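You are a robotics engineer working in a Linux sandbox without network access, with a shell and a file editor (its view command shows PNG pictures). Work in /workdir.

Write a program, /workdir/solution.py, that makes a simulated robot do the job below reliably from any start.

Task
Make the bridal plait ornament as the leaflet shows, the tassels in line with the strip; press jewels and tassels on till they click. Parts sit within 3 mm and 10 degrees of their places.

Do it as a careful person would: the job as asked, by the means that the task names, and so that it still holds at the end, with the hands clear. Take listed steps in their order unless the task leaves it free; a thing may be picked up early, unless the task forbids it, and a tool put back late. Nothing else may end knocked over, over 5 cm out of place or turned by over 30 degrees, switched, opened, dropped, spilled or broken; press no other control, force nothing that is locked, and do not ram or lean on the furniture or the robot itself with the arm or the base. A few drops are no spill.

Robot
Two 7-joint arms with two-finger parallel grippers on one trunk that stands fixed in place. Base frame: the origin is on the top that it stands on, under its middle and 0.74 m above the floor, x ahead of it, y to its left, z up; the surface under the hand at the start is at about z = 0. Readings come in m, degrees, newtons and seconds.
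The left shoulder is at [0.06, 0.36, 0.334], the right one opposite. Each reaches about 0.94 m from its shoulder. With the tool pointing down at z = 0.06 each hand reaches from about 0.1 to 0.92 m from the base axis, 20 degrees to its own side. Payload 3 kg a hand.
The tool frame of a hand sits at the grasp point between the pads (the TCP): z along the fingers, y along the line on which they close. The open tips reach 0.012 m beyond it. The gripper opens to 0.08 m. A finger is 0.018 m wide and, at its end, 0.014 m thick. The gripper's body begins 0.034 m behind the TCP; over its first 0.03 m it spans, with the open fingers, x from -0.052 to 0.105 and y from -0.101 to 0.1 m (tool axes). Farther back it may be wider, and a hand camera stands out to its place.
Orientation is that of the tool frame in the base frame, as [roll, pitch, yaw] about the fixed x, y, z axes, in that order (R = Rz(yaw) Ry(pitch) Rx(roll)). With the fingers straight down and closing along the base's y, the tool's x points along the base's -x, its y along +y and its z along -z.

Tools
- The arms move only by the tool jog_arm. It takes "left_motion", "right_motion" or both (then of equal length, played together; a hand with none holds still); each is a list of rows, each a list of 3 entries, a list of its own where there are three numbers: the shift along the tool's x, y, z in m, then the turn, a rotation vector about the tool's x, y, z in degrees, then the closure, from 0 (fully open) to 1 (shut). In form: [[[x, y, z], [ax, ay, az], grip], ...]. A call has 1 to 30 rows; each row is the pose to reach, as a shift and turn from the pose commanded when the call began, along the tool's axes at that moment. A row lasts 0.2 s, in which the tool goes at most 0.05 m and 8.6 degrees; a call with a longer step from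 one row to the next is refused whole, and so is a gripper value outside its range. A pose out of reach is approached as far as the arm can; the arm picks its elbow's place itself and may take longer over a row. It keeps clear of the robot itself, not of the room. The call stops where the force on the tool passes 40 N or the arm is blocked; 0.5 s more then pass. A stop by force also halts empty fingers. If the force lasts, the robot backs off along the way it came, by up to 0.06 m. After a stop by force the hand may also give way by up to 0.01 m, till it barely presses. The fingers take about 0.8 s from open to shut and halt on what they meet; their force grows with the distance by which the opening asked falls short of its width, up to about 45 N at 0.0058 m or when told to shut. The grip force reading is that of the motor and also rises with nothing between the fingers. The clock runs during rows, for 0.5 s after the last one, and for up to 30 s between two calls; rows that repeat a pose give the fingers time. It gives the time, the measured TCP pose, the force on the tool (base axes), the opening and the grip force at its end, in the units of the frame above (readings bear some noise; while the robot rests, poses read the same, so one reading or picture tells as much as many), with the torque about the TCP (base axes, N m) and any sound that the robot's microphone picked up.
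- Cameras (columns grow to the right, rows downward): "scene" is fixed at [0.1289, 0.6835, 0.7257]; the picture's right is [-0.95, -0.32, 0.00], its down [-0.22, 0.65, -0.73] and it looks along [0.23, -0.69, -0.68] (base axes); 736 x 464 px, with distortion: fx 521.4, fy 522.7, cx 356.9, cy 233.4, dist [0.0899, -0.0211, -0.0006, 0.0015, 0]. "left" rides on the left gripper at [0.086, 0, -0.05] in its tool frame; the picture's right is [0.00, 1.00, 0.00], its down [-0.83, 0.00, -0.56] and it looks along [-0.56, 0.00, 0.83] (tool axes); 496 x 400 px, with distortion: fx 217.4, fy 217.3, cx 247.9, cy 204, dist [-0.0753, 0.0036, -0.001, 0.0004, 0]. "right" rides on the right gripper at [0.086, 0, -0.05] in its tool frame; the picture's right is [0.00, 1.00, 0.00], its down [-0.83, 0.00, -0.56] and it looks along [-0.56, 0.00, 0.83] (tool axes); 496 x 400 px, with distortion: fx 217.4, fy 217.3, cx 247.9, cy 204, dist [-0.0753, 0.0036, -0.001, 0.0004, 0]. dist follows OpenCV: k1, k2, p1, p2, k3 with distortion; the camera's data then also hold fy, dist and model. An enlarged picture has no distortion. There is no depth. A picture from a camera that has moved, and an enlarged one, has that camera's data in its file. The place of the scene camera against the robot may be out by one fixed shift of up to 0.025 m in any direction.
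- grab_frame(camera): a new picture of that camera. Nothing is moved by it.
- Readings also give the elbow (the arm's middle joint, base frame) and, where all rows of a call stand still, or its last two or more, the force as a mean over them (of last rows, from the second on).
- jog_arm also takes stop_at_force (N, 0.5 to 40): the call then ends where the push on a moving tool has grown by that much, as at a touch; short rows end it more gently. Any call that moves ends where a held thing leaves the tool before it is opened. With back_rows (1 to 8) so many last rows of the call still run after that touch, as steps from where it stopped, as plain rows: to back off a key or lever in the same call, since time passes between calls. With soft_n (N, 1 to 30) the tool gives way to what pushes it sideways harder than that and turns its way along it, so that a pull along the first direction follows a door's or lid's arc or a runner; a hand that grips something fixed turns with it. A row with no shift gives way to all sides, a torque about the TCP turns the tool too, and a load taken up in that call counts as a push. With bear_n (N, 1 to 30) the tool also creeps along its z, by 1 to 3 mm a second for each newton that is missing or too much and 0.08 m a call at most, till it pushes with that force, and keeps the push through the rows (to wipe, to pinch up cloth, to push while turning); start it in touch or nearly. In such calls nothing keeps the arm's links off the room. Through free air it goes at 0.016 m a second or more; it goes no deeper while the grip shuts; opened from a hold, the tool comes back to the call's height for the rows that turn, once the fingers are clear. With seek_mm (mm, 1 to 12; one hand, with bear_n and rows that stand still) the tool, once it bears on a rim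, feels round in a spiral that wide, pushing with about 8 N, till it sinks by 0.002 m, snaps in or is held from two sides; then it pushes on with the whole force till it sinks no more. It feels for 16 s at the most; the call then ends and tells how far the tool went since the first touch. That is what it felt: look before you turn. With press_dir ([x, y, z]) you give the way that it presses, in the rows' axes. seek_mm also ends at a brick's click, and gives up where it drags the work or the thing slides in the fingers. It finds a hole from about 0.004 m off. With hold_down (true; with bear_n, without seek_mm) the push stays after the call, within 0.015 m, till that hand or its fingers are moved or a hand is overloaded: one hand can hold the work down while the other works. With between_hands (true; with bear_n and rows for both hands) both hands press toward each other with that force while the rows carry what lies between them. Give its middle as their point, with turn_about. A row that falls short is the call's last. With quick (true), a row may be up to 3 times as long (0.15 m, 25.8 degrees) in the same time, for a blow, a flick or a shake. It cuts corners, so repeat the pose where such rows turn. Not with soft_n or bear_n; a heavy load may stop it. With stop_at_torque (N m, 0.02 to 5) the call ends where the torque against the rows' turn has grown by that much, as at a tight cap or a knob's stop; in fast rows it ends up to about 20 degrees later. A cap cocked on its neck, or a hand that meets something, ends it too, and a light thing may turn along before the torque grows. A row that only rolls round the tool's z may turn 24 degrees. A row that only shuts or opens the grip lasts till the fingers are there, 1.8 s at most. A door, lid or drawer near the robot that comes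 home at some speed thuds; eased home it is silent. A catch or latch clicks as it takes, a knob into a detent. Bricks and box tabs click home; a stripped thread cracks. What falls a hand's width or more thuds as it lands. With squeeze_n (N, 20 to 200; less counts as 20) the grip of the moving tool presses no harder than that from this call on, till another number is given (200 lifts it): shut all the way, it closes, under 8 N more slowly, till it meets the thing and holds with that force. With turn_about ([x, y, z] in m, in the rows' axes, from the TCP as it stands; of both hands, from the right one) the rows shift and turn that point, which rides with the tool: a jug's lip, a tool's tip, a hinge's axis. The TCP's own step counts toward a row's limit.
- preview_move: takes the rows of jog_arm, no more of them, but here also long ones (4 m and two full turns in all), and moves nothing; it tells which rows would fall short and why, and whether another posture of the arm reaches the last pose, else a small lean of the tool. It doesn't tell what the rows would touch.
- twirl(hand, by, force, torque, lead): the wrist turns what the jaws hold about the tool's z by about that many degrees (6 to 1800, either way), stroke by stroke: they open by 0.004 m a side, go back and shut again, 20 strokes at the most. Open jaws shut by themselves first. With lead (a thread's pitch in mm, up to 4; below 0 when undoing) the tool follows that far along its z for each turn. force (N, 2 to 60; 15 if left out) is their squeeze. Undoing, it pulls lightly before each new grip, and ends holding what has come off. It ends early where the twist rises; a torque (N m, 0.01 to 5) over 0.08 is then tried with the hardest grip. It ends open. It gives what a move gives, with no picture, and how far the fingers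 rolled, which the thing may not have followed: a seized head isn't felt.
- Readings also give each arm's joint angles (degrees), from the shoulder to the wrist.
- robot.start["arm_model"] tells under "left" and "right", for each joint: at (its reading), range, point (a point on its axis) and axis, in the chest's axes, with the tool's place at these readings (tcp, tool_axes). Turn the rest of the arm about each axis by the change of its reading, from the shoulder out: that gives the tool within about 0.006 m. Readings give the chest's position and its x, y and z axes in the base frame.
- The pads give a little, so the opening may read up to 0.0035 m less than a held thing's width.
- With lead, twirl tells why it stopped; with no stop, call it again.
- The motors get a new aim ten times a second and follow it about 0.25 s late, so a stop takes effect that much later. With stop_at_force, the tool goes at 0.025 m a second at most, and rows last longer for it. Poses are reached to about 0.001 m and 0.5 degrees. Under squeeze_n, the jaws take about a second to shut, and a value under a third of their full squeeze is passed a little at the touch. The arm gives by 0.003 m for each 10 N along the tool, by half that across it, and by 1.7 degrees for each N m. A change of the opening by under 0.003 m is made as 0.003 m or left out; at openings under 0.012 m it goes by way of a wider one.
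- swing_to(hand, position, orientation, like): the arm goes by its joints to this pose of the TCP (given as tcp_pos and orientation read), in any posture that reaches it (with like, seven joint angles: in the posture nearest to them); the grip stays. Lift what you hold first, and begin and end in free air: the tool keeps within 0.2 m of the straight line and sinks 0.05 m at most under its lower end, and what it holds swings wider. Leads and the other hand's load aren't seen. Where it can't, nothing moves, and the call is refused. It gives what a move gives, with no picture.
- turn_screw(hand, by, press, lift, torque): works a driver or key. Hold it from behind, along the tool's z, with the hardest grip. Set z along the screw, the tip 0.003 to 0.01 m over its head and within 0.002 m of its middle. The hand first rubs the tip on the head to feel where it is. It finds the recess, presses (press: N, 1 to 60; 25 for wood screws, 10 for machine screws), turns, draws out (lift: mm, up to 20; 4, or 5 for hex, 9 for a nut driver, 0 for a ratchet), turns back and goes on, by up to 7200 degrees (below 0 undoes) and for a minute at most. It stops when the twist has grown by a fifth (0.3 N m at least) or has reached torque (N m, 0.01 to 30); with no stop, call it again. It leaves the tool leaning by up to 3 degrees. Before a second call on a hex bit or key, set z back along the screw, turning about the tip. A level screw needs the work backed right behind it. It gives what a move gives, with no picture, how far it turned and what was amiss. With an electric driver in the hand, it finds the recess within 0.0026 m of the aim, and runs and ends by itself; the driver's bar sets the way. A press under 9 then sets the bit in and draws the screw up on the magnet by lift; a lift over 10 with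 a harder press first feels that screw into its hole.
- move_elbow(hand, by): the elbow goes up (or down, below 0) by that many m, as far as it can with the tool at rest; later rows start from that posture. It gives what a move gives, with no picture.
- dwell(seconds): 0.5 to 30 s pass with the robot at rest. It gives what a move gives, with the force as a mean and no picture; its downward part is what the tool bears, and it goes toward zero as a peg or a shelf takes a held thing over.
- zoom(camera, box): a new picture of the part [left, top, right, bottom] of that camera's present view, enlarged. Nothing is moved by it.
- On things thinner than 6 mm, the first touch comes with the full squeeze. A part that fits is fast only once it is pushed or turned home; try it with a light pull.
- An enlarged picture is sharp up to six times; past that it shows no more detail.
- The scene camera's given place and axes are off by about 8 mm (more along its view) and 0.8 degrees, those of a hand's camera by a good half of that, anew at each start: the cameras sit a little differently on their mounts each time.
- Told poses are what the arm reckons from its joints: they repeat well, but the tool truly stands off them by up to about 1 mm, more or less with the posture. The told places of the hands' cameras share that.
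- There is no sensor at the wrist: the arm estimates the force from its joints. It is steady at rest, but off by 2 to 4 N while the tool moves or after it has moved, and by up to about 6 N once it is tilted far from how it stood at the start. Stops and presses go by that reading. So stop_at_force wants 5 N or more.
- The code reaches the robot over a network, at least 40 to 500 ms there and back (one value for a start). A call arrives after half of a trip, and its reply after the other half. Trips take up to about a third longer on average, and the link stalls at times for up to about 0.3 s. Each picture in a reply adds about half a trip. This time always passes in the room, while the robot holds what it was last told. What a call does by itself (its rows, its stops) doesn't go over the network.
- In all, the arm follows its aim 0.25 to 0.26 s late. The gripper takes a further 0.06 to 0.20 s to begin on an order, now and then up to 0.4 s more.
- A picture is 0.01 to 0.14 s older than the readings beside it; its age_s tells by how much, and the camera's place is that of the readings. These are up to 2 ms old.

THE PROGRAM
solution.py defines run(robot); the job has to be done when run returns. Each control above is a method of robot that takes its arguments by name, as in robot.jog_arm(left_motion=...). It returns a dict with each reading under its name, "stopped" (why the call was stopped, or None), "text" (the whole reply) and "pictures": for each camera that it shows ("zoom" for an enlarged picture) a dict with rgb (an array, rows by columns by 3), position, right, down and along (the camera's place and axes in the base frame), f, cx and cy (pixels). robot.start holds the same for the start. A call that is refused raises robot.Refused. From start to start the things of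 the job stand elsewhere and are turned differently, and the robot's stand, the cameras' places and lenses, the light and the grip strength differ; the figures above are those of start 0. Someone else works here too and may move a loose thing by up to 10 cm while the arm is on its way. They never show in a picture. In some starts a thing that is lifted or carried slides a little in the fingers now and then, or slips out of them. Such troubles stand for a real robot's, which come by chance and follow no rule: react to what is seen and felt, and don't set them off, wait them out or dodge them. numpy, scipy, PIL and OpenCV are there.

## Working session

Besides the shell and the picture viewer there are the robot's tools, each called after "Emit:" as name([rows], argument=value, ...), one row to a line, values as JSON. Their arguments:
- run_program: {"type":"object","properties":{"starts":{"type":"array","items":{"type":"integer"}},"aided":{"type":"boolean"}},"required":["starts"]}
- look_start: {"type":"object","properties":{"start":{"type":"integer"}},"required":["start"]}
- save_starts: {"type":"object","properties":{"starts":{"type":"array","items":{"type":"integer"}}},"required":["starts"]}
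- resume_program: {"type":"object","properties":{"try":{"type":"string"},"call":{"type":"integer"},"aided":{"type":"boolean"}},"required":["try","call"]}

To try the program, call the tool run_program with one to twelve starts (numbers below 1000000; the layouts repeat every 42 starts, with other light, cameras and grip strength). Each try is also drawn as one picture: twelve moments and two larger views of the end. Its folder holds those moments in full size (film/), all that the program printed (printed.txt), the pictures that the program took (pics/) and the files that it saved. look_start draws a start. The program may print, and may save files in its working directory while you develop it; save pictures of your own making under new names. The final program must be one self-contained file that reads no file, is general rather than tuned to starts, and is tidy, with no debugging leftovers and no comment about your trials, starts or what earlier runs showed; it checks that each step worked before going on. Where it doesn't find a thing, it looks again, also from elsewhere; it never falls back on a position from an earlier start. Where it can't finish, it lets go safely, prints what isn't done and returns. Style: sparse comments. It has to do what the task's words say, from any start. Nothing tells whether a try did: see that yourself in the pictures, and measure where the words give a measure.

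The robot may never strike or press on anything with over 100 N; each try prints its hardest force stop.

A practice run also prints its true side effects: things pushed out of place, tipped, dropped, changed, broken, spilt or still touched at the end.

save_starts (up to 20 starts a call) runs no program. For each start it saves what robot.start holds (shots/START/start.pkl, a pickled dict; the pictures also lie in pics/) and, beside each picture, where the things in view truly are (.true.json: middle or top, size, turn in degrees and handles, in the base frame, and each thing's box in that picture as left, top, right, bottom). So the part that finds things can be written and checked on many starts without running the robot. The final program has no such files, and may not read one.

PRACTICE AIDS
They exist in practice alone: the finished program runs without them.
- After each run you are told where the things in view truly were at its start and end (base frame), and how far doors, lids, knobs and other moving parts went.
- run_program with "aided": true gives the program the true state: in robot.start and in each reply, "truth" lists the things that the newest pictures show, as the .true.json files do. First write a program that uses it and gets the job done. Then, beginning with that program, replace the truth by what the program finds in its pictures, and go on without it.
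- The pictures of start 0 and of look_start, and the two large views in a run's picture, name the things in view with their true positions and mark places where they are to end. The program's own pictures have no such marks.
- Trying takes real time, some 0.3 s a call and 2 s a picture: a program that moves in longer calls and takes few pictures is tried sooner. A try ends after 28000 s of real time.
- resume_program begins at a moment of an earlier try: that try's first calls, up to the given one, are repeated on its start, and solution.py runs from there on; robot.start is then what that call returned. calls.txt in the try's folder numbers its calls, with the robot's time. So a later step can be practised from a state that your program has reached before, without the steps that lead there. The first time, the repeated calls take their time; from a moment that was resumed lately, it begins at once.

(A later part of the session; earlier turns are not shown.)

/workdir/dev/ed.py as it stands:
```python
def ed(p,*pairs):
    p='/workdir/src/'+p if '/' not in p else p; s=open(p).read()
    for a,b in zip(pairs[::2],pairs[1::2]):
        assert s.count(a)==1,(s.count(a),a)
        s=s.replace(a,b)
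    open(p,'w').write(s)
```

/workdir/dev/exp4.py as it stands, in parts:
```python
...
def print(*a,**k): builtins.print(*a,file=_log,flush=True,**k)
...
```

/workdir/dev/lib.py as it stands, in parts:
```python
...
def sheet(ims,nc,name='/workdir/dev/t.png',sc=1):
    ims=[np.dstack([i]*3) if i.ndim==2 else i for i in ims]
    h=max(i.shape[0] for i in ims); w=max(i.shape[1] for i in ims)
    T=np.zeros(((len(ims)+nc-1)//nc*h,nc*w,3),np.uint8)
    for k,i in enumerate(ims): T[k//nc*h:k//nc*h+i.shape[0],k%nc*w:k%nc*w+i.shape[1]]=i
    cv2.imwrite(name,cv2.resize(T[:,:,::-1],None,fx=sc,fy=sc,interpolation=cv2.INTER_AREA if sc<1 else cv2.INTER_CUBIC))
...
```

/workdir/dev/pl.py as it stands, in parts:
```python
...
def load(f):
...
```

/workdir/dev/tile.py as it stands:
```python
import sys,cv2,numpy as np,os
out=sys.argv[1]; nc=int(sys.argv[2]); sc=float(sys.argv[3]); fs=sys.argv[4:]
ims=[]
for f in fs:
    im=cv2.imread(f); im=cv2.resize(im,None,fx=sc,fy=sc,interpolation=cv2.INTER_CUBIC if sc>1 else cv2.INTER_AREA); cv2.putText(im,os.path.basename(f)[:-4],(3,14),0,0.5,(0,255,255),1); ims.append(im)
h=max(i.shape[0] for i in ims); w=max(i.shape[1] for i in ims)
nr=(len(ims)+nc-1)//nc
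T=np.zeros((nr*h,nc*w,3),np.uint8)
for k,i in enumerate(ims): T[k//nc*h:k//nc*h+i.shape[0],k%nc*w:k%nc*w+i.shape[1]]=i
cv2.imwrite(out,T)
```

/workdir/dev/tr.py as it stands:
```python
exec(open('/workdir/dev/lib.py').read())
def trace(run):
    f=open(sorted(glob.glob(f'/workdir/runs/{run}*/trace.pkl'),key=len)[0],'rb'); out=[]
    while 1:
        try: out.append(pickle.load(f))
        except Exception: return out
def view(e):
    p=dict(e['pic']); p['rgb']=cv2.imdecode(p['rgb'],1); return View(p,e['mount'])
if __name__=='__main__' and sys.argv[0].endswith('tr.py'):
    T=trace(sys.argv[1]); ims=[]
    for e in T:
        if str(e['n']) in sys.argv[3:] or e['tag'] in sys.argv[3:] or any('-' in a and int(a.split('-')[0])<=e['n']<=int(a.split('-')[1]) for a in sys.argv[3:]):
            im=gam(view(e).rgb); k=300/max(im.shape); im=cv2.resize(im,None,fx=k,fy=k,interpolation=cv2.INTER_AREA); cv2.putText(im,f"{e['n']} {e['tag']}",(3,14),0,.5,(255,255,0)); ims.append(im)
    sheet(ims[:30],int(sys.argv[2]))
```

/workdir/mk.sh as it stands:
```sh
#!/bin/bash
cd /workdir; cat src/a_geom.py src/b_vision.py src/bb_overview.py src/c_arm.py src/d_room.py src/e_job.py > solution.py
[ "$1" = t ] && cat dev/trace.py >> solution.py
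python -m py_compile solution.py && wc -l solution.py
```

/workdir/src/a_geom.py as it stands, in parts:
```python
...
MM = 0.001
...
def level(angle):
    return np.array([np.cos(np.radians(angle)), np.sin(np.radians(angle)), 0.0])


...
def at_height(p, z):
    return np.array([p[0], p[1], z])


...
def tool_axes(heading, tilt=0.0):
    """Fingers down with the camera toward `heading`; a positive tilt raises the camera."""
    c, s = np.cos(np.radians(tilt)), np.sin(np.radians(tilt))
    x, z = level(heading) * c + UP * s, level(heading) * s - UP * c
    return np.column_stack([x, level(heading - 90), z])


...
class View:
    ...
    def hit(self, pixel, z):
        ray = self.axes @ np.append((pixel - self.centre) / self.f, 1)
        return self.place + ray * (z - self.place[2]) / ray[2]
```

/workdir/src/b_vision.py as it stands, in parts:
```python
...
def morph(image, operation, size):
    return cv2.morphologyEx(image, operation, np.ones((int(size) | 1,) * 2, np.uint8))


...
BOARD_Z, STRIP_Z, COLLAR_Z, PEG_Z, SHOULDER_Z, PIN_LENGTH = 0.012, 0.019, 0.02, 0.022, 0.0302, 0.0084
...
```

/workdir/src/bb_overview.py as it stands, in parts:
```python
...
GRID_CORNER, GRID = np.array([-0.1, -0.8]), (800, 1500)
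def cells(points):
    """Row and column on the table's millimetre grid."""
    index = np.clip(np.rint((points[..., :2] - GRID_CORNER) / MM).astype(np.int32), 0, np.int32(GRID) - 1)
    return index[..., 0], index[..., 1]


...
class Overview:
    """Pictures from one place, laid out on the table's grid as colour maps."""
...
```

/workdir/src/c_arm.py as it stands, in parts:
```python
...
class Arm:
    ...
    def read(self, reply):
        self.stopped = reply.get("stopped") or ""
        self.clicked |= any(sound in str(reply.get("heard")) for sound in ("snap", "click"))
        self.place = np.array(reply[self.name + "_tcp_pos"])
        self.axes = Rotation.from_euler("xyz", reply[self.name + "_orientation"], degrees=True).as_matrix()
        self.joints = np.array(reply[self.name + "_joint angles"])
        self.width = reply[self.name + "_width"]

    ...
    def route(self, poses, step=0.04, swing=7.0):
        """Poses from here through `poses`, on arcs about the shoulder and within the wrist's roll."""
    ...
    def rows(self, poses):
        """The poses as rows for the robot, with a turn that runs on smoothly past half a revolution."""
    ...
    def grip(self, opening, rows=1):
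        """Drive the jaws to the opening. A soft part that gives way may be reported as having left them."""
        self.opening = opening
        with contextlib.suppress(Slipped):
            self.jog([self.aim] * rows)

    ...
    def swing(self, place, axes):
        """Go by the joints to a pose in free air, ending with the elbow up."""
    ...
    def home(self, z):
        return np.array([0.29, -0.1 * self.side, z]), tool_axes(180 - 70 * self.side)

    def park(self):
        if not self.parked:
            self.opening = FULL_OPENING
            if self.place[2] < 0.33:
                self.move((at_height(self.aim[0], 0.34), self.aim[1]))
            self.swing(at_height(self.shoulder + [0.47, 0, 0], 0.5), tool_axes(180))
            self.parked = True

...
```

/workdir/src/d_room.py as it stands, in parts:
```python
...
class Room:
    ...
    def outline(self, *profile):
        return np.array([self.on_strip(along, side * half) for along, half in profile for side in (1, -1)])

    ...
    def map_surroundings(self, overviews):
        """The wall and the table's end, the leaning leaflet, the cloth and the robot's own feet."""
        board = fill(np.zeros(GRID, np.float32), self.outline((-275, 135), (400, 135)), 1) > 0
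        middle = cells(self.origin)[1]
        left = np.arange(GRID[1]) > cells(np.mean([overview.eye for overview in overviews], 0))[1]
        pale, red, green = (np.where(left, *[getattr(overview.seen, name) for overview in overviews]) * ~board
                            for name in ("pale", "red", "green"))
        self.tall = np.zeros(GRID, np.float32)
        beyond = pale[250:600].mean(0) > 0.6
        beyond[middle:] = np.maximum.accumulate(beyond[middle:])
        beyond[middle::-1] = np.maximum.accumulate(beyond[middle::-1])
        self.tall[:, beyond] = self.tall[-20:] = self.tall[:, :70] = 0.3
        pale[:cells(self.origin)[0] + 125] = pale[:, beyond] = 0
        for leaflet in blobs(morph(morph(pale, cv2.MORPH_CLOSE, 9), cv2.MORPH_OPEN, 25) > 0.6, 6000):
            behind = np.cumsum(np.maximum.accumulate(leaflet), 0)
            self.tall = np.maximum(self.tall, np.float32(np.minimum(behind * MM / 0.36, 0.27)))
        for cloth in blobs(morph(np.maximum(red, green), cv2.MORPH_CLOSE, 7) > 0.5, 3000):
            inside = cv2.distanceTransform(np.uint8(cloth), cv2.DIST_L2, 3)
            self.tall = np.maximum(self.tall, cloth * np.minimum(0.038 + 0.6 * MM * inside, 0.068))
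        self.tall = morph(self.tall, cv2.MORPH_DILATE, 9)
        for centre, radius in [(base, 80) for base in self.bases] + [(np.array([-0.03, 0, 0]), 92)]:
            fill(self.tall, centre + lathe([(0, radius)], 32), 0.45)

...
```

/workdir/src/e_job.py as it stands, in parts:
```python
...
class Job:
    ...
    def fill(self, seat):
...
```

```bash
cd /workdir && ls runs/032_start13 runs/032_start13/film | head -50; tail -22 runs/032_start13/log.txt | cut -c1-200; cat runs/034_start58/log.txt
```

```text
runs/032_start13:
calls.txt
dump271.pkl
dump280.pkl
dump288.pkl
film
film.png
log.txt
pics
printed.txt
solution.py
trace.pkl

runs/032_start13/film:
00_0s.png
01_23s.png
02_47s.png
03_74s.png
04_91s.png
05_118s.png
06_140s.png
07_175s.png
08_206s.png
09_261s.png
10_310s.png
11_381s.png
248  283   loc l green [283.1   1.3  12. ] lean 0 yaw -9 | true-est [-0.1 -0.3 -0.2] tilt 0 yaw 171.0
249  283   take 0.1 w20 [283.1   1.3  25.7] h90 t0 -> FIT [353.5  27.3  44.5] h90 t0
253  291     width 19.8 held [ 0.2 -0.  14.2] pitch 0.0 yaw 99 j[ 55.  12.   3. 152.  -3.  16. -30.]
256  293     pin origin [351.9 -89.1]
258  294     slide(tool) [-0.1  0.3 -0.1] tilt 0/0 yaw 171.0
259  297     stop the force on the tool changed by as much as was asked; the c [352.4  26.5  46.3] [0.3, 1.8, 2.4]
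260  300     stop the force on the tool changed by as much as was asked; the c [352.6  26.7  45.9] [0.5, 1.3, 2.0]
261  304     heard snap
261  304     stop the force on the tool changed by as much as was asked; the c [352.5  26.3  44.5] [0.7, 0.6, 2.1]
261  304     release [352.5  26.3  44.5] h90 t-0 j[ 48.  20.   1. 147.  -2.  14. -40.]
263  307 == red jewel on stud 2  (real 348 cpu 28)
271  325     stop the arm was blocked (hand on something outside); the command [ 360.1 -413.3   87.4] [-0.2, -2.5, -1.3]
271  325   SETBACK Mishap stopped in row 25 (right hand): the arm was blocked (hand on something outside); the commanded pose is now the | true-est [-1.2  8.2 10. ] tilt 0 yaw -135.0
278  332 stock jN(184,-325)1.00 jN(185,-238)1.00 tN(178,184)1.00 jg(263,-262)0.99 tN(345,170)0.98 tN(315,270)0.97 jr(341,-362)0.92 jg(198,280)0.65
280  340     stop the arm was blocked; the commanded pose is now the measured  [ 359.2 -416.2   89.7] [-0.5, -2.3, -1.4]
280  340   SETBACK Mishap stopped in row 25 (right hand): the arm was blocked; the commanded pose is now the measured one | true-est [-1.2  8.2 10. ] tilt 0 yaw -135.0
286  346 stock jN(184,-325)1.00 jN(185,-238)1.00 tN(178,184)1.00 jg(263,-262)0.99 tN(345,170)0.98 tN(315,270)0.97 jr(341,-362)0.92 jg(198,280)0.65
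288  356     stop the arm was blocked; the commanded pose is now the measured  [ 358.1 -417.1   89.3] [-0.9, -1.7, -1.6]
288  356   SETBACK Mishap stopped in row 25 (right hand): the arm was blocked; the commanded pose is now the measured one | true-est [-1.2  8.2 10. ] tilt 0 yaw -135.0
294  361 stock jN(184,-325)1.00 jN(185,-238)1.00 tN(178,184)1.00 jg(263,-262)0.99 tN(345,170)0.98 tN(315,270)0.97 jr(341,-362)0.92 jg(198,280)0.65
296  371     stop the arm was blocked (hand on something outside); the command [ 358.2 -417.9   88.8] [-0.2, -1.8, -1.0]
301  381 END real 409 cpu 39 MB 488 ['red jewel on stud 2', 'green jewel on stud 3', 'red jewel on stud 4', 'green jewel on stud 5', 'red jewel on stud 6', 'tassel 1', 'tassel 2', 'tassel 3']
left -5 52 37 126 134 145 145 145 145 145 145
left 15 -30 -35 132 132 136 139 139 139 139 139
left -2 -30 34 131 132 137 141 141 141 141 other arm
left 10 52 0 125 125 125 124 114 114 114 114
left 10 42 40 140 140 146 147 147 147 147 147
left 15 0 0 157 157 157 other arm other arm 160 160 other arm
right -5 52 37 125 131 143 143 142 142 142 143
right 10 52 0 124 124 124 123 112 112 112 112
right 10 42 40 139 139 144 146 shoulder) shoulder) 149 146
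```

View /workdir/runs/032_start13/film.png

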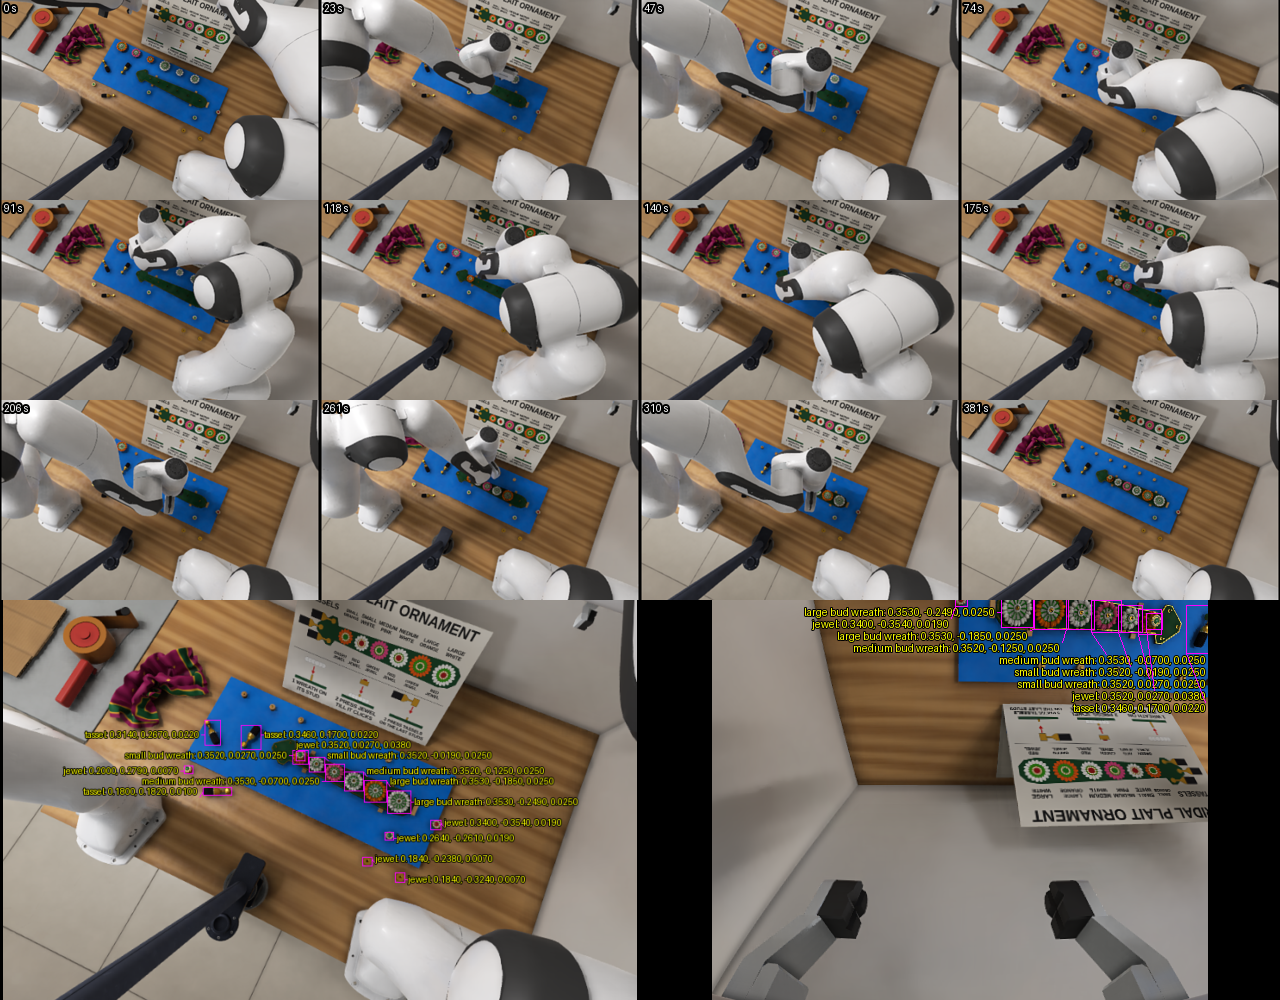

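```bash
cd /workdir && sed -n 268,272p runs/032_start13/calls.txt | cut -c1-300; python - <<'E'
import pickle
s=pickle.load(open('/workdir/shots/0/start.pkl','rb'))
import numpy as np
np.set_printoptions(suppress=True,precision=3)
for k,v in s['arm_model']['right'].items(): print(k,np.array(v).round(3).tolist())
E
```

```text
268 316.9 s swing_to
269 318.8 s jog_arm
270 319.0 s preview_move
271 324.6 s jog_arm
272 324.7 s preview_move
at [14.74, 15.23, 3.86, 105.27, -1.17, 59.58, 19.02]
range [[-164.0, 164.0], [-99.0, 99.0], [-164.0, 164.0], [6.0, 174.0], [-164.0, 164.0], [-33.0, 179.0], [-209.0, 119.0]]
point [[0.06, -0.36, 0.0], [0.06, -0.36, 0.0], [0.14, -0.339, 0.305], [0.216, -0.313, 0.283], [0.569, -0.193, 0.16], [0.569, -0.193, 0.16], [0.652, -0.164, 0.053]]
axis [[0.0, 0.0, 1.0], [-0.254, 0.967, 0.0], [0.254, 0.067, 0.965], [-0.317, 0.948, 0.018], [0.815, 0.282, -0.507], [-0.327, 0.945, 0.0], [-0.001, -0.0, -1.0]]Traceback (most recent call last):
  File "<stdin>", line 5, in <module>
numpy._core._exceptions._UFuncOutputCastingError: Cannot cast ufunc 'multiply' output from dtype('float64') to dtype('bool') with casting rule 'same_kind'
```

```bash
cd /workdir && python - <<'E'
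import pickle,numpy as np
d=pickle.load(open('runs/032_start13/dump271.pkl','rb'))
t=d['tall']; row=t[460]; i=np.flatnonzero(row<0.29); print('wall y',-0.8+i[0]*.001, -0.8+i[-1]*.001, d['strip'], d['arm'])
E
cat > solution.py <<'E'
def run(robot):
    robot.grab_frame(camera='scene')
    robot.grab_frame(camera='right')
    print(robot.start['text'][:900])
E
```

```text
wall y -0.7260000000000001 0.538 (array([ 3.51868769e-01, -8.90894479e-02,  3.46944695e-18]), np.float64(89.81712964132346)) right
```

Emit:
resume_program(try="032_start13", call=271)

```text
start 13: the program ran to its end; ended at 325 s after 2 calls; force stops 0; side effects: none; picture: runs/035_start13/film.png
truly, at the start (base frame, m): large bud wreath middle [0.448, -0.013, 0.028], turned -90.0 degrees; large bud wreath middle [0.448, 0.242, 0.028], turned -59.0 degrees; medium bud wreath middle [0.448, -0.183, 0.028], turned -28.0 degrees; medium bud wreath middle [0.448, 0.157, 0.028], turned 3.0 degrees; small bud wreath middle [0.448, -0.098, 0.028], turned 34.0 degrees; small bud wreath middle [0.448, 0.072, 0.028], turned 65.0 degrees; jewel middle [0.184, -0.238, 0.007], turned 166.0 degrees; jewel middle [0.2, 0.279, 0.007], turned 67.0 degrees; jewel middle [0.184, -0.324, 0.007], turned -15.0 degrees; jewel middle [0.283, 0.001, 0.019], turned 171.0 degrees; jewel middle [0.34, -0.354, 0.019], turned -135.0 degrees; jewel middle [0.264, -0.261, 0.019], turned -150.0 degrees; tassel middle [0.346, 0.17, 0.022], turned 172.0 degrees; tassel middle [0.314, 0.267, 0.022], turned 51.0 degrees; tassel middle [0.18, 0.182, 0.01], turned -63.0 degrees; plait ornament leaflet middle [0.621, -0.044, 0.133], turned -89.0 degrees
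truly, at the end (base frame, m): large bud wreath middle [0.353, -0.249, 0.025], turned -149.0 degrees; large bud wreath middle [0.353, -0.185, 0.025], turned -102.0 degrees; medium bud wreath middle [0.352, -0.125, 0.025], turned 18.0 degrees; medium bud wreath middle [0.353, -0.07, 0.025], turned -11.0 degrees; small bud wreath middle [0.352, -0.019, 0.025], turned 64.0 degrees; small bud wreath middle [0.352, 0.027, 0.025], turned -56.0 degrees; jewel middle [0.184, -0.238, 0.007], turned 166.0 degrees; jewel middle [0.2, 0.279, 0.007], turned 67.0 degrees; jewel middle [0.184, -0.324, 0.007], turned -15.0 degrees; jewel middle [0.352, 0.027, 0.038], turned 170.0 degrees; jewel middle [0.34, -0.354, 0.019], turned -135.0 degrees; jewel middle [0.264, -0.261, 0.019], turned -150.0 degrees; tassel middle [0.346, 0.17, 0.022], turned 172.0 degrees; tassel middle [0.314, 0.267, 0.022], turned 51.0 degrees; tassel middle [0.18, 0.182, 0.01], turned -63.0 degrees; plait strip middle [0.353, -0.089, 0.025], turned -90.0 degrees
time_s: 324.6
left_tcp_pos: [0.5303, 0.3599, 0.5001]
left_orientation: [-180.0, -0.3, 179.9]
left_wrist_force: [0.4, -0.7, 1.0]
left_moment: [0.27, 0.17, -0.31]
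left_width: 0.0798
left_grip_force: 0.3
left_joint angles: [0.8, -15.8, -0.7, 111.1, -0.2, 85.0, 0.1]
left_elbow: [0.0528, 0.3609, 0.6611]
right_tcp_pos: [0.36, -0.4131, 0.0872]
right_orientation: [179.6, -51.7, 106.8]
right_wrist_force: [-0.2, -2.5, -1.3]
right_moment: [0.51, -0.05, -0.12]
right_width: 0.08
right_grip_force: 0.0
right_joint angles: [9.9, 17.1, -36.4, 147.4, 46.3, 71.6, 7.5]
right_elbow: [0.2231, -0.381, 0.6159]
right joints allow a turn about the tool's z of: [120.0, -220.0]
the right wrist leant on something, up to 33 N
chest position: [0.0001, 0.0, 0.3341]
chest axes: [[1.0, -0.0002, 0.0], [0.0002, 1.0, 0.0], [0.0, 0.0, 1.0]]
hardest press of base, trunk or arm so far: 32 N
stops so far: 1
stopped in row 25 (r
```

```bash
cd /workdir && ls runs/035_start13/pics; python dev/tile.py dev/t.png 2 0.9 runs/035_start13/pics/*scene.png | tail -1; python - <<'E'
import pickle,numpy as np,cv2
d=pickle.load(open('/workdir/runs/032_start13/dump271.pkl','rb'))
t=np.float32(d['tall']); im=cv2.resize(np.uint8(t/0.45*255)[::-1,::-1],None,fx=.4,fy=.4)
a=cv2.imread('/workdir/dev/t.png')[:, :662]; im=cv2.cvtColor(im,cv2.COLOR_GRAY2BGR); 
o=np.zeros((max(a.shape[0],im.shape[0]),a.shape[1]+im.shape[1],3),np.uint8); o[:a.shape[0],:a.shape[1]]=a; o[:im.shape[0],a.shape[1]:]=im; cv2.imwrite('/workdir/dev/t.png',o)
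E
```

```text
308_scene.json
308_scene.png
309_right.json
309_right.png
```

View /workdir/dev/t.png

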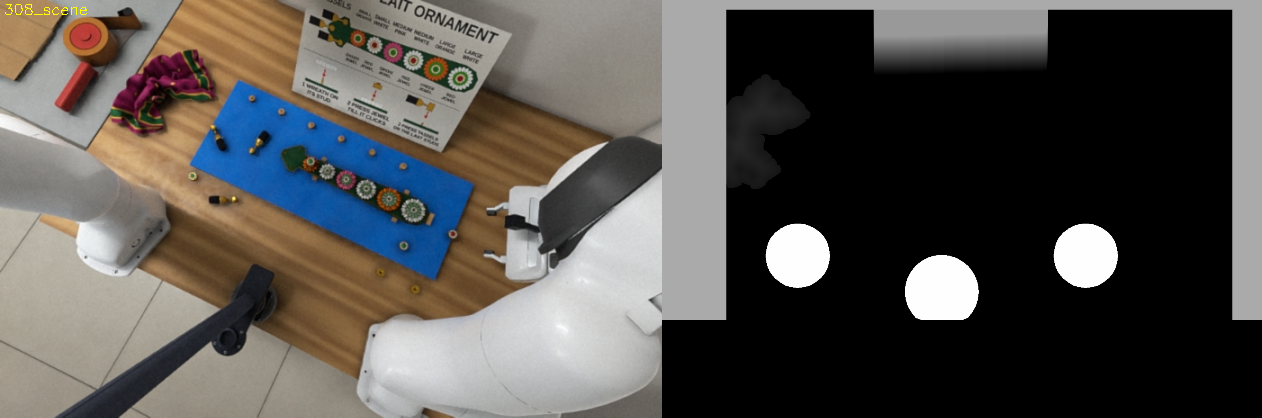

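```bash
cd /workdir && ./mk.sh t >/dev/null; cat dev/lib.py; cat dev/ov3.py; ls -d runs/*/trace.pkl | wc -l
```

```text
import pickle,glob,time,sys
for _f in sorted(glob.glob('/workdir/src/[a-y]*.py')): exec(compile(open(_f).read(),_f,'exec'))
np.set_printoptions(suppress=True,precision=2,linewidth=200)
def datasets():
    for f in sorted(glob.glob('/workdir/runs/0*/data.pkl')): yield int(f.split('start')[1].split('/')[0]),pickle.load(open(f,'rb'))
def sheet(ims,nc,name='/workdir/dev/t.png',sc=1):
    ims=[np.dstack([i]*3) if i.ndim==2 else i for i in ims]
    h=max(i.shape[0] for i in ims); w=max(i.shape[1] for i in ims)
    T=np.zeros(((len(ims)+nc-1)//nc*h,nc*w,3),np.uint8)
    for k,i in enumerate(ims): T[k//nc*h:k//nc*h+i.shape[0],k%nc*w:k%nc*w+i.shape[1]]=i
    cv2.imwrite(name,cv2.resize(T[:,:,::-1],None,fx=sc,fy=sc,interpolation=cv2.INTER_AREA if sc<1 else cv2.INTER_CUBIC))
def overlay(view,shape,p,A,crop=None):
    c,(u,v)=shape.draw(view,p,A); im=(255*(view.rgb/255.)**0.7).astype(np.uint8)
    L=cv2.warpAffine(c,np.float32([[1,0,u],[0,1,v]]),im.shape[1::-1],flags=cv2.INTER_NEAREST)
    e=(L!=np.roll(L,1,0))|(L!=np.roll(L,1,1)); im[e]=(255,0,255)
    if crop: 
        q=view.project(p); im=cv2.getRectSubPix(im,(crop,crop),(float(round(q[0]))+.5,float(round(q[1]))+.5))
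    return im
def closeups(nm):
    M=pickle.load(open('/workdir/dev/mounts.pkl','rb')); out=[]
    for s,D in datasets():
        for t,arm,ps in D['parts']:
            if nm in t['name']: out.append((s,arm,t,[View(p,M[s,arm]) for p in ps],(s,arm) not in ((15,'right'),(25,'right'),(37,'right'),(31,'right'))))
    return out
def gam(im): return (255*(im/255.)**0.7).astype(np.uint8)
import sys; B=sys.argv[1:]; sys.argv=['x']
exec(open('/workdir/dev/tr.py').read())
START=pickle.load(open('/workdir/shots/0/start.pkl','rb'))
for f in sorted(f for b in B for f in glob.glob(f'/workdir/runs/{b}*/trace.pkl')):
    h=open(f,'rb'); T=[]
    try:
        while not T or T[-1]['tag']!='inspect': T.append(pickle.load(h))
    except Exception: continue
    M={e['arm']:e['mount'] for e in T}; log=open(f.replace('trace.pkl','log.txt')).read()
    import re
    for a,m in re.findall(r'cal (\w+) \[(.*?)\]',log): M[a]=np.array(m.split(),float)*[MM,MM,MM,1,1,1]
    vs=[view({**e,'mount':M[e['arm']]}) for e in T[:12]]
    J=Job(SimpleNamespace(start=START)); J.room.origin,J.room.heading=T[-1]['strip']; J.take_stock([vs[:6],vs[6:]])
    tr={tuple(t['centre']):t for e in T[:12] for t in e['truth'] if t['name'].split()[-1] in('jewel','tassel','wreath')}
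    out=[]; L=list(J.room.loose); low=1
    for c,t in tr.items():
        p=min((p for p in L if p.kind.name in t['name']),key=lambda p:apart(p.middle,np.array(c)),default=None)
        if p and apart(p.middle,np.array(c))<.013:
            L.remove(p)
            if p.score<.72: out.append(f"low {p.kind.name[0]}{str(p.colour)[0]}{p.score:.2f}")
            if p.kind is TASSEL and abs(wrap(bearing(p.axes[:,0])+180-t['yaw']))>14: out.append(f"yaw {wrap(bearing(p.axes[:,0])+180-t['yaw']):.0f}")
        else: out.append(f"MISS {t['name']}{c}t{t['tilt']}")
    print(f.split('/')[3],len(tr),*out,*[f"+{p.kind.name[0]}{str(p.colour)[0]}({p.middle[0]*1000:.0f},{p.middle[1]*1000:.0f}){p.score:.2f}" for p in L],flush=True)
30
```

```bash
cd /workdir && cat > dev/wall.py <<'E'
import sys; B=sys.argv[1:]; sys.argv=['x']
exec(open('/workdir/dev/tr.py').read())
import re
START=pickle.load(open('/workdir/shots/0/start.pkl','rb')); done=set(); ims=[]
for f in sorted((f for b in B for f in glob.glob(f'/workdir/runs/{b}*/trace.pkl')),reverse=True):
    s=f.split('/')[3].split('start')[1]
    if s in done: continue
    h=open(f,'rb'); T=[]
    try:
        while len(T)<14: T.append(pickle.load(h))
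    except Exception: continue
    done.add(s)
    vs=[view(e) for e in T[:12]]
    J=Job(SimpleNamespace(start=START)); R=J.room; R.origin,R.heading=T[-1]['strip']; ovs=[Overview(vs[:6]),Overview(vs[6:])]; R.map_surroundings(ovs)
    i=np.flatnonzero(R.tall[330]<0.29)
    print(s,f"y0 {R.origin[1]:.3f} wall {-0.8+i[0]*.001-R.origin[1]:.3f} left {-0.8+i[-1]*.001-R.origin[1]:.3f}",flush=True)
    im=np.zeros(GRID+(3,),np.uint8)
    for v in vs[:6]+vs[6:]:
        c=np.float32([[0,0],[1,0],[1,1],[0,1]])*np.float32(v.rgb.shape[1::-1]); g=np.array([v.hit(k,BOARD_Z) for k in c])
        cv2.warpPerspective(v.rgb,cv2.getPerspectiveTransform(c,np.float32((g[:,:2]-GRID_CORNER)[:,::-1]/MM)),GRID[::-1],im,borderMode=cv2.BORDER_TRANSPARENT)
    e=morph(np.uint8(R.tall>0.02),cv2.MORPH_GRADIENT,5)>0; im[e]=(255,0,255)
    im=np.ascontiguousarray(im[::-1,::-1]); cv2.putText(im,s,(700,780),0,3,(255,255,0),6); ims.append(im)
sheet(ims[:20],4,sc=.24)
E
python dev/wall.py 03 02
```

```text
65 y0 -0.135 wall -0.591 left 0.633
58 y0 -0.041 wall -0.529 left 0.634
40 y0 -0.039 wall -0.549 left 0.632
27 y0 -0.193 wall -0.533 left 0.635
17 y0 0.010 wall -0.537 left 0.689
13 y0 -0.092 wall -0.634 left 0.642
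52 y0 0.008 wall -0.546 left 0.691
30 y0 0.010 wall -0.543 left 0.689
22 y0 -0.192 wall -0.534 left 0.627
2 y0 -0.092 wall -0.531 left 0.644
12 y0 0.016 wall -0.549 left 0.683
11 y0 -0.089 wall -0.530 left 0.632
9 y0 0.008 wall -0.534 left 0.691
3 y0 0.010 wall -0.555 left 0.689
25 y0 -0.183 wall -0.543 left 0.627
23 y0 -0.150 wall -0.576 left 0.397
16 y0 -0.039 wall -0.532 left 0.632
15 y0 -0.185 wall -0.541 left 0.631
10 y0 0.012 wall -0.539 left 0.687
6 y0 -0.041 wall -0.532 left 0.636
1 y0 0.007 wall -0.539 left 0.692
0 y0 0.003 wall -0.551 left 0.696
```

View /workdir/dev/t.png

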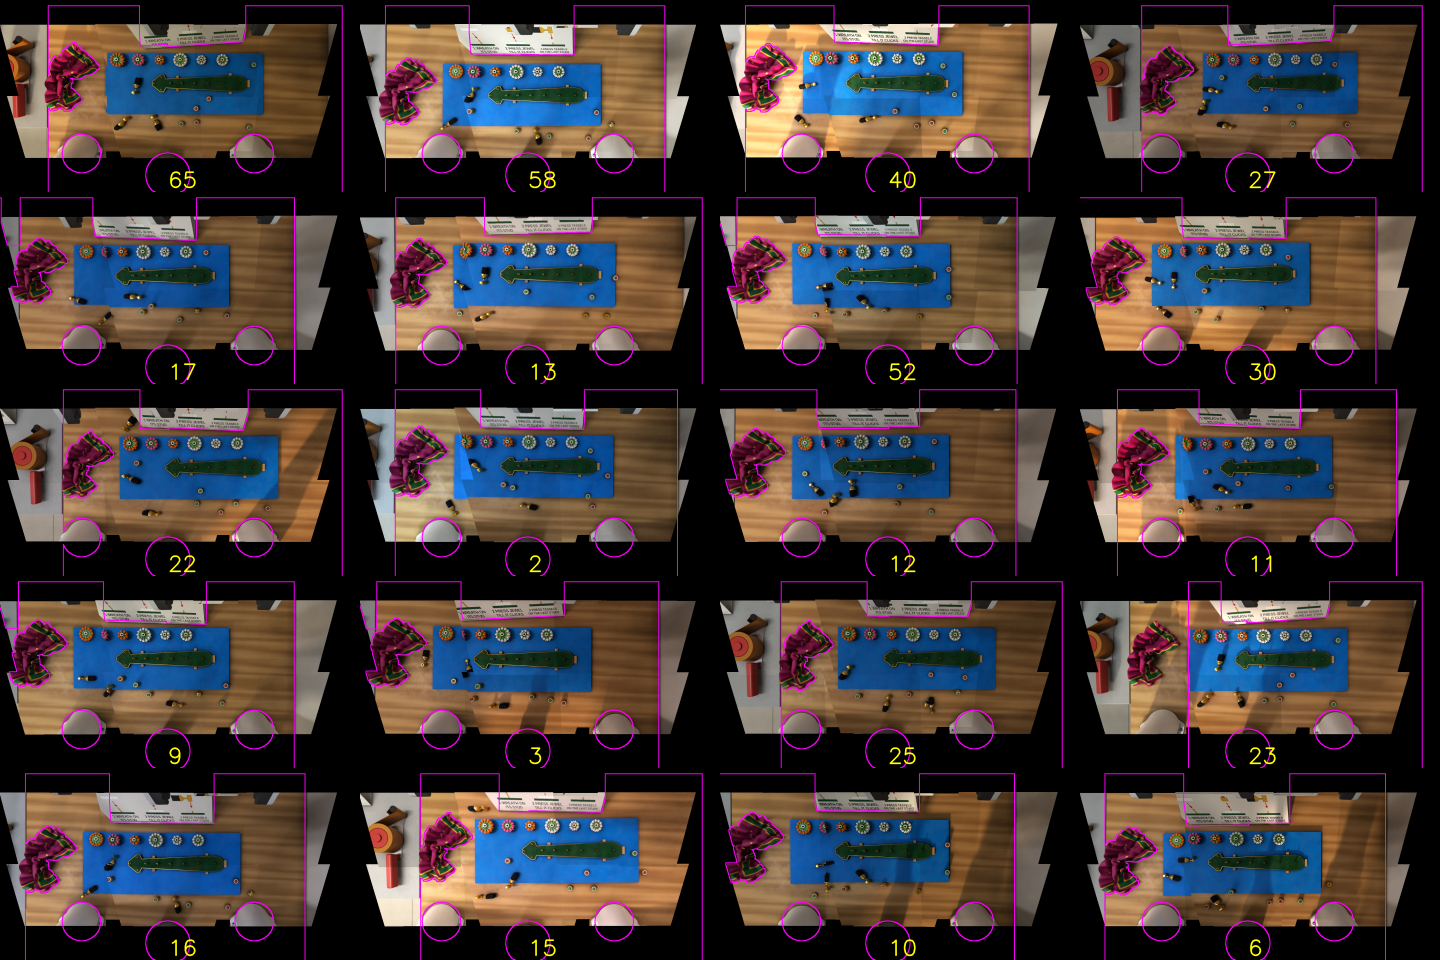

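```bash
cd /workdir && python - <<'E'
exec(open('dev/ed.py').read())
ed('d_room.py','''        """The wall and the table's end, the leaning leaflet, the cloth and the robot's own feet."""
        board = fill(np.zeros(GRID, np.float32), self.outline((-275, 135), (400, 135)), 1) > 0
        middle = cells(self.origin)[1]
        left = np.arange(GRID[1]) > cells(np.mean([overview.eye for overview in overviews], 0))[1]
        pale, red, green = (np.where(left, *[getattr(overview.seen, name) for overview in overviews]) * ~board
                            for name in ("pale", "red", "green"))
        self.tall = np.zeros(GRID, np.float32)
        beyond = pale[250:600].mean(0) > 0.6
        beyond[middle:] = np.maximum.accumulate(beyond[middle:])
        beyond[middle::-1] = np.maximum.accumulate(beyond[middle::-1])
        self.tall[:, beyond] = self.tall[-20:] = self.tall[:, :70] = 0.3
        pale[:cells(self.origin)[0] + 125] = pale[:, beyond] = 0
''','''        """What lies far from the board is out of bounds, as are the leaflet, the cloth and the robot's own feet."""
        self.tall = fill(np.ones(GRID, np.float32), self.outline((-525, 370), (640, 370)), 0)
        table = fill(1 - self.tall, self.outline((-275, 135), (400, 135)), 0)
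        left = np.arange(GRID[1]) > cells(np.mean([overview.eye for overview in overviews], 0))[1]
        pale, red, green = (np.where(left, *[getattr(overview.seen, name) for overview in overviews]) * table
                            for name in ("pale", "red", "green"))
        pale[:cells(self.origin)[0] + 125] = 0
''')
E
cat > dev/exp7.py <<'E'

def run(robot):
    import re,pickle
    job=Job(robot); L,R=job.arms; R.park(); out=open('log.txt','w')
    base=R.shoulder; arm=L
    arm.swing(*arm.home(0.34))
    for actual,asked in ((.08,.029),(.029,.029),(.029,.08),(.05,.05)):
        arm.grip(actual,6); arm.opening=asked
        for az,tilt,dh in ((-5,52,37),(15,-30,-35),(10,52,0),(10,52,60),(10,42,40),(10,58,20),(15,-33,0),(15,-33,20)):
            o=[]
            for z in (.015,.025,.035,.055,.085):
                ax=tool_axes(180+az+dh if tilt>0 else az+dh,tilt)
                pre=arm.route([(at_height(base+.22*level(az),z),ax)],0.2,50)
                rs=np.linspace(.22,.08,15)
                t=robot.preview_move(**arm.rows(pre+[(at_height(base+r*level(az),z),ax) for r in rs]))['text']
                m=re.search(r'row (\d+): (.*?); short by ([\d.]+) m',t)
                i=int(m.group(1))-1-len(pre)
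                o.append(round((rs[i]+float(m.group(3)))*1000) if i>=0 and 'body' in m[2] else m[2][-9:])
            print(actual,asked,az,tilt,dh,*o,file=out,flush=True)
E
./mk.sh; cat dev/exp7.py >> solution.py
```

```text
1512 solution.py
```

Emit:
run_program(starts=[58], aided=true)

```text
start 58: the program ran to its end; ended at 23 s after 167 calls; force stops 0; side effects: none; picture: runs/036_start58/film.png
truly, at the start (base frame, m): large bud wreath middle [0.398, 0.037, 0.028], turned -90.0 degrees; large bud wreath middle [0.398, 0.292, 0.028], turned -59.0 degrees; medium bud wreath middle [0.398, -0.133, 0.028], turned -28.0 degrees; medium bud wreath middle [0.398, 0.207, 0.028], turned 3.0 degrees; small bud wreath middle [0.398, -0.048, 0.028], turned 34.0 degrees; small bud wreath middle [0.398, 0.122, 0.028], turned 65.0 degrees; jewel middle [0.238, 0.231, 0.019], turned 152.0 degrees; jewel middle [0.128, -0.089, 0.007], turned -75.0 degrees; jewel middle [0.232, -0.287, 0.019], turned 124.0 degrees; jewel middle [0.151, 0.048, 0.007], turned 144.0 degrees; jewel middle [0.119, -0.255, 0.007], turned 56.0 degrees; jewel middle [0.177, -0.353, 0.01], turned 132.0 degrees; tassel middle [0.306, 0.226, 0.022], turned -30.0 degrees; tassel middle [0.13, -0.039, 0.01], turned 17.0 degrees; tassel middle [0.184, 0.324, 0.022], turned 123.0 degrees; silk kerchief middle [0.313, 0.509, 0.026], its own corners [[0.205, 0.49, 0.064], [0.225, 0.605, 0.0], [0.453, 0.471, 0.001], [0.363, 0.385, 0.036]], 27% lying open
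truly, at the end (base frame, m): large bud wreath middle [0.398, 0.037, 0.028], turned -90.0 degrees; large bud wreath middle [0.398, 0.292, 0.028], turned -59.0 degrees; medium bud wreath middle [0.398, -0.133, 0.028], turned -28.0 degrees; medium bud wreath middle [0.398, 0.207, 0.028], turned 3.0 degrees; small bud wreath middle [0.398, -0.048, 0.028], turned 34.0 degrees; small bud wreath middle [0.398, 0.122, 0.028], turned 65.0 degrees; jewel middle [0.238, 0.231, 0.019], turned 152.0 degrees; jewel middle [0.128, -0.089, 0.007], turned -75.0 degrees; jewel middle [0.232, -0.287, 0.019], turned 124.0 degrees; jewel middle [0.151, 0.048, 0.007], turned 144.0 degrees; jewel middle [0.119, -0.255, 0.007], turned 56.0 degrees; jewel middle [0.177, -0.353, 0.01], turned 132.0 degrees; tassel middle [0.306, 0.226, 0.022], turned -30.0 degrees; tassel middle [0.13, -0.039, 0.01], turned 17.0 degrees; tassel middle [0.184, 0.324, 0.022], turned 123.0 degrees; plait strip middle [0.303, -0.04, 0.025], turned -90.0 degrees
```

```bash
cd /workdir && cat runs/036_start58/log.txt
```

```text
0.08 0.029 -5 52 37 126 134 145 145 145
0.08 0.029 15 -30 -35 132 132 136 139 139
0.08 0.029 10 52 0 125 125 125 114 114
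0.08 0.029 10 52 60 156 156 159 159 159
0.08 0.029 10 42 40 140 140 146 147 147
0.08 0.029 10 58 20 117 119 130 130 130
0.08 0.029 15 -33 0 125 125 125 125 123
0.08 0.029 15 -33 20 129 129 129 129 other arm
0.029 0.029 -5 52 37 126 126 132 132 132
0.029 0.029 15 -30 -35 132 132 132 132 132
0.029 0.029 10 52 0 125 125 125 120 120
0.029 0.029 10 52 60 156 156 156 156 156
0.029 0.029 10 42 40 140 140 140 135 135
0.029 0.029 10 58 20 117 117 127 127 127
0.029 0.029 15 -33 0 125 125 125 125 123
0.029 0.029 15 -33 20 129 129 129 129 other arm
0.029 0.08 -5 52 37 126 126 132 132 132
0.029 0.08 15 -30 -35 132 132 132 132 132
0.029 0.08 10 52 0 125 125 125 120 120
0.029 0.08 10 52 60 156 156 156 156 156
0.029 0.08 10 42 40 140 140 140 135 135
0.029 0.08 10 58 20 117 117 127 127 127
0.029 0.08 15 -33 0 125 125 125 125 123
0.029 0.08 15 -33 20 129 129 129 129 other arm
0.05 0.05 -5 52 37 126 129 139 139 139
0.05 0.05 15 -30 -35 132 132 132 135 135
0.05 0.05 10 52 0 125 125 125 119 119
0.05 0.05 10 52 60 156 156 156 156 156
0.05 0.05 10 42 40 140 140 140 141 141
0.05 0.05 10 58 20 117 119 129 129 129
0.05 0.05 15 -33 0 125 125 125 125 123
0.05 0.05 15 -33 20 129 129 129 129 other arm
```

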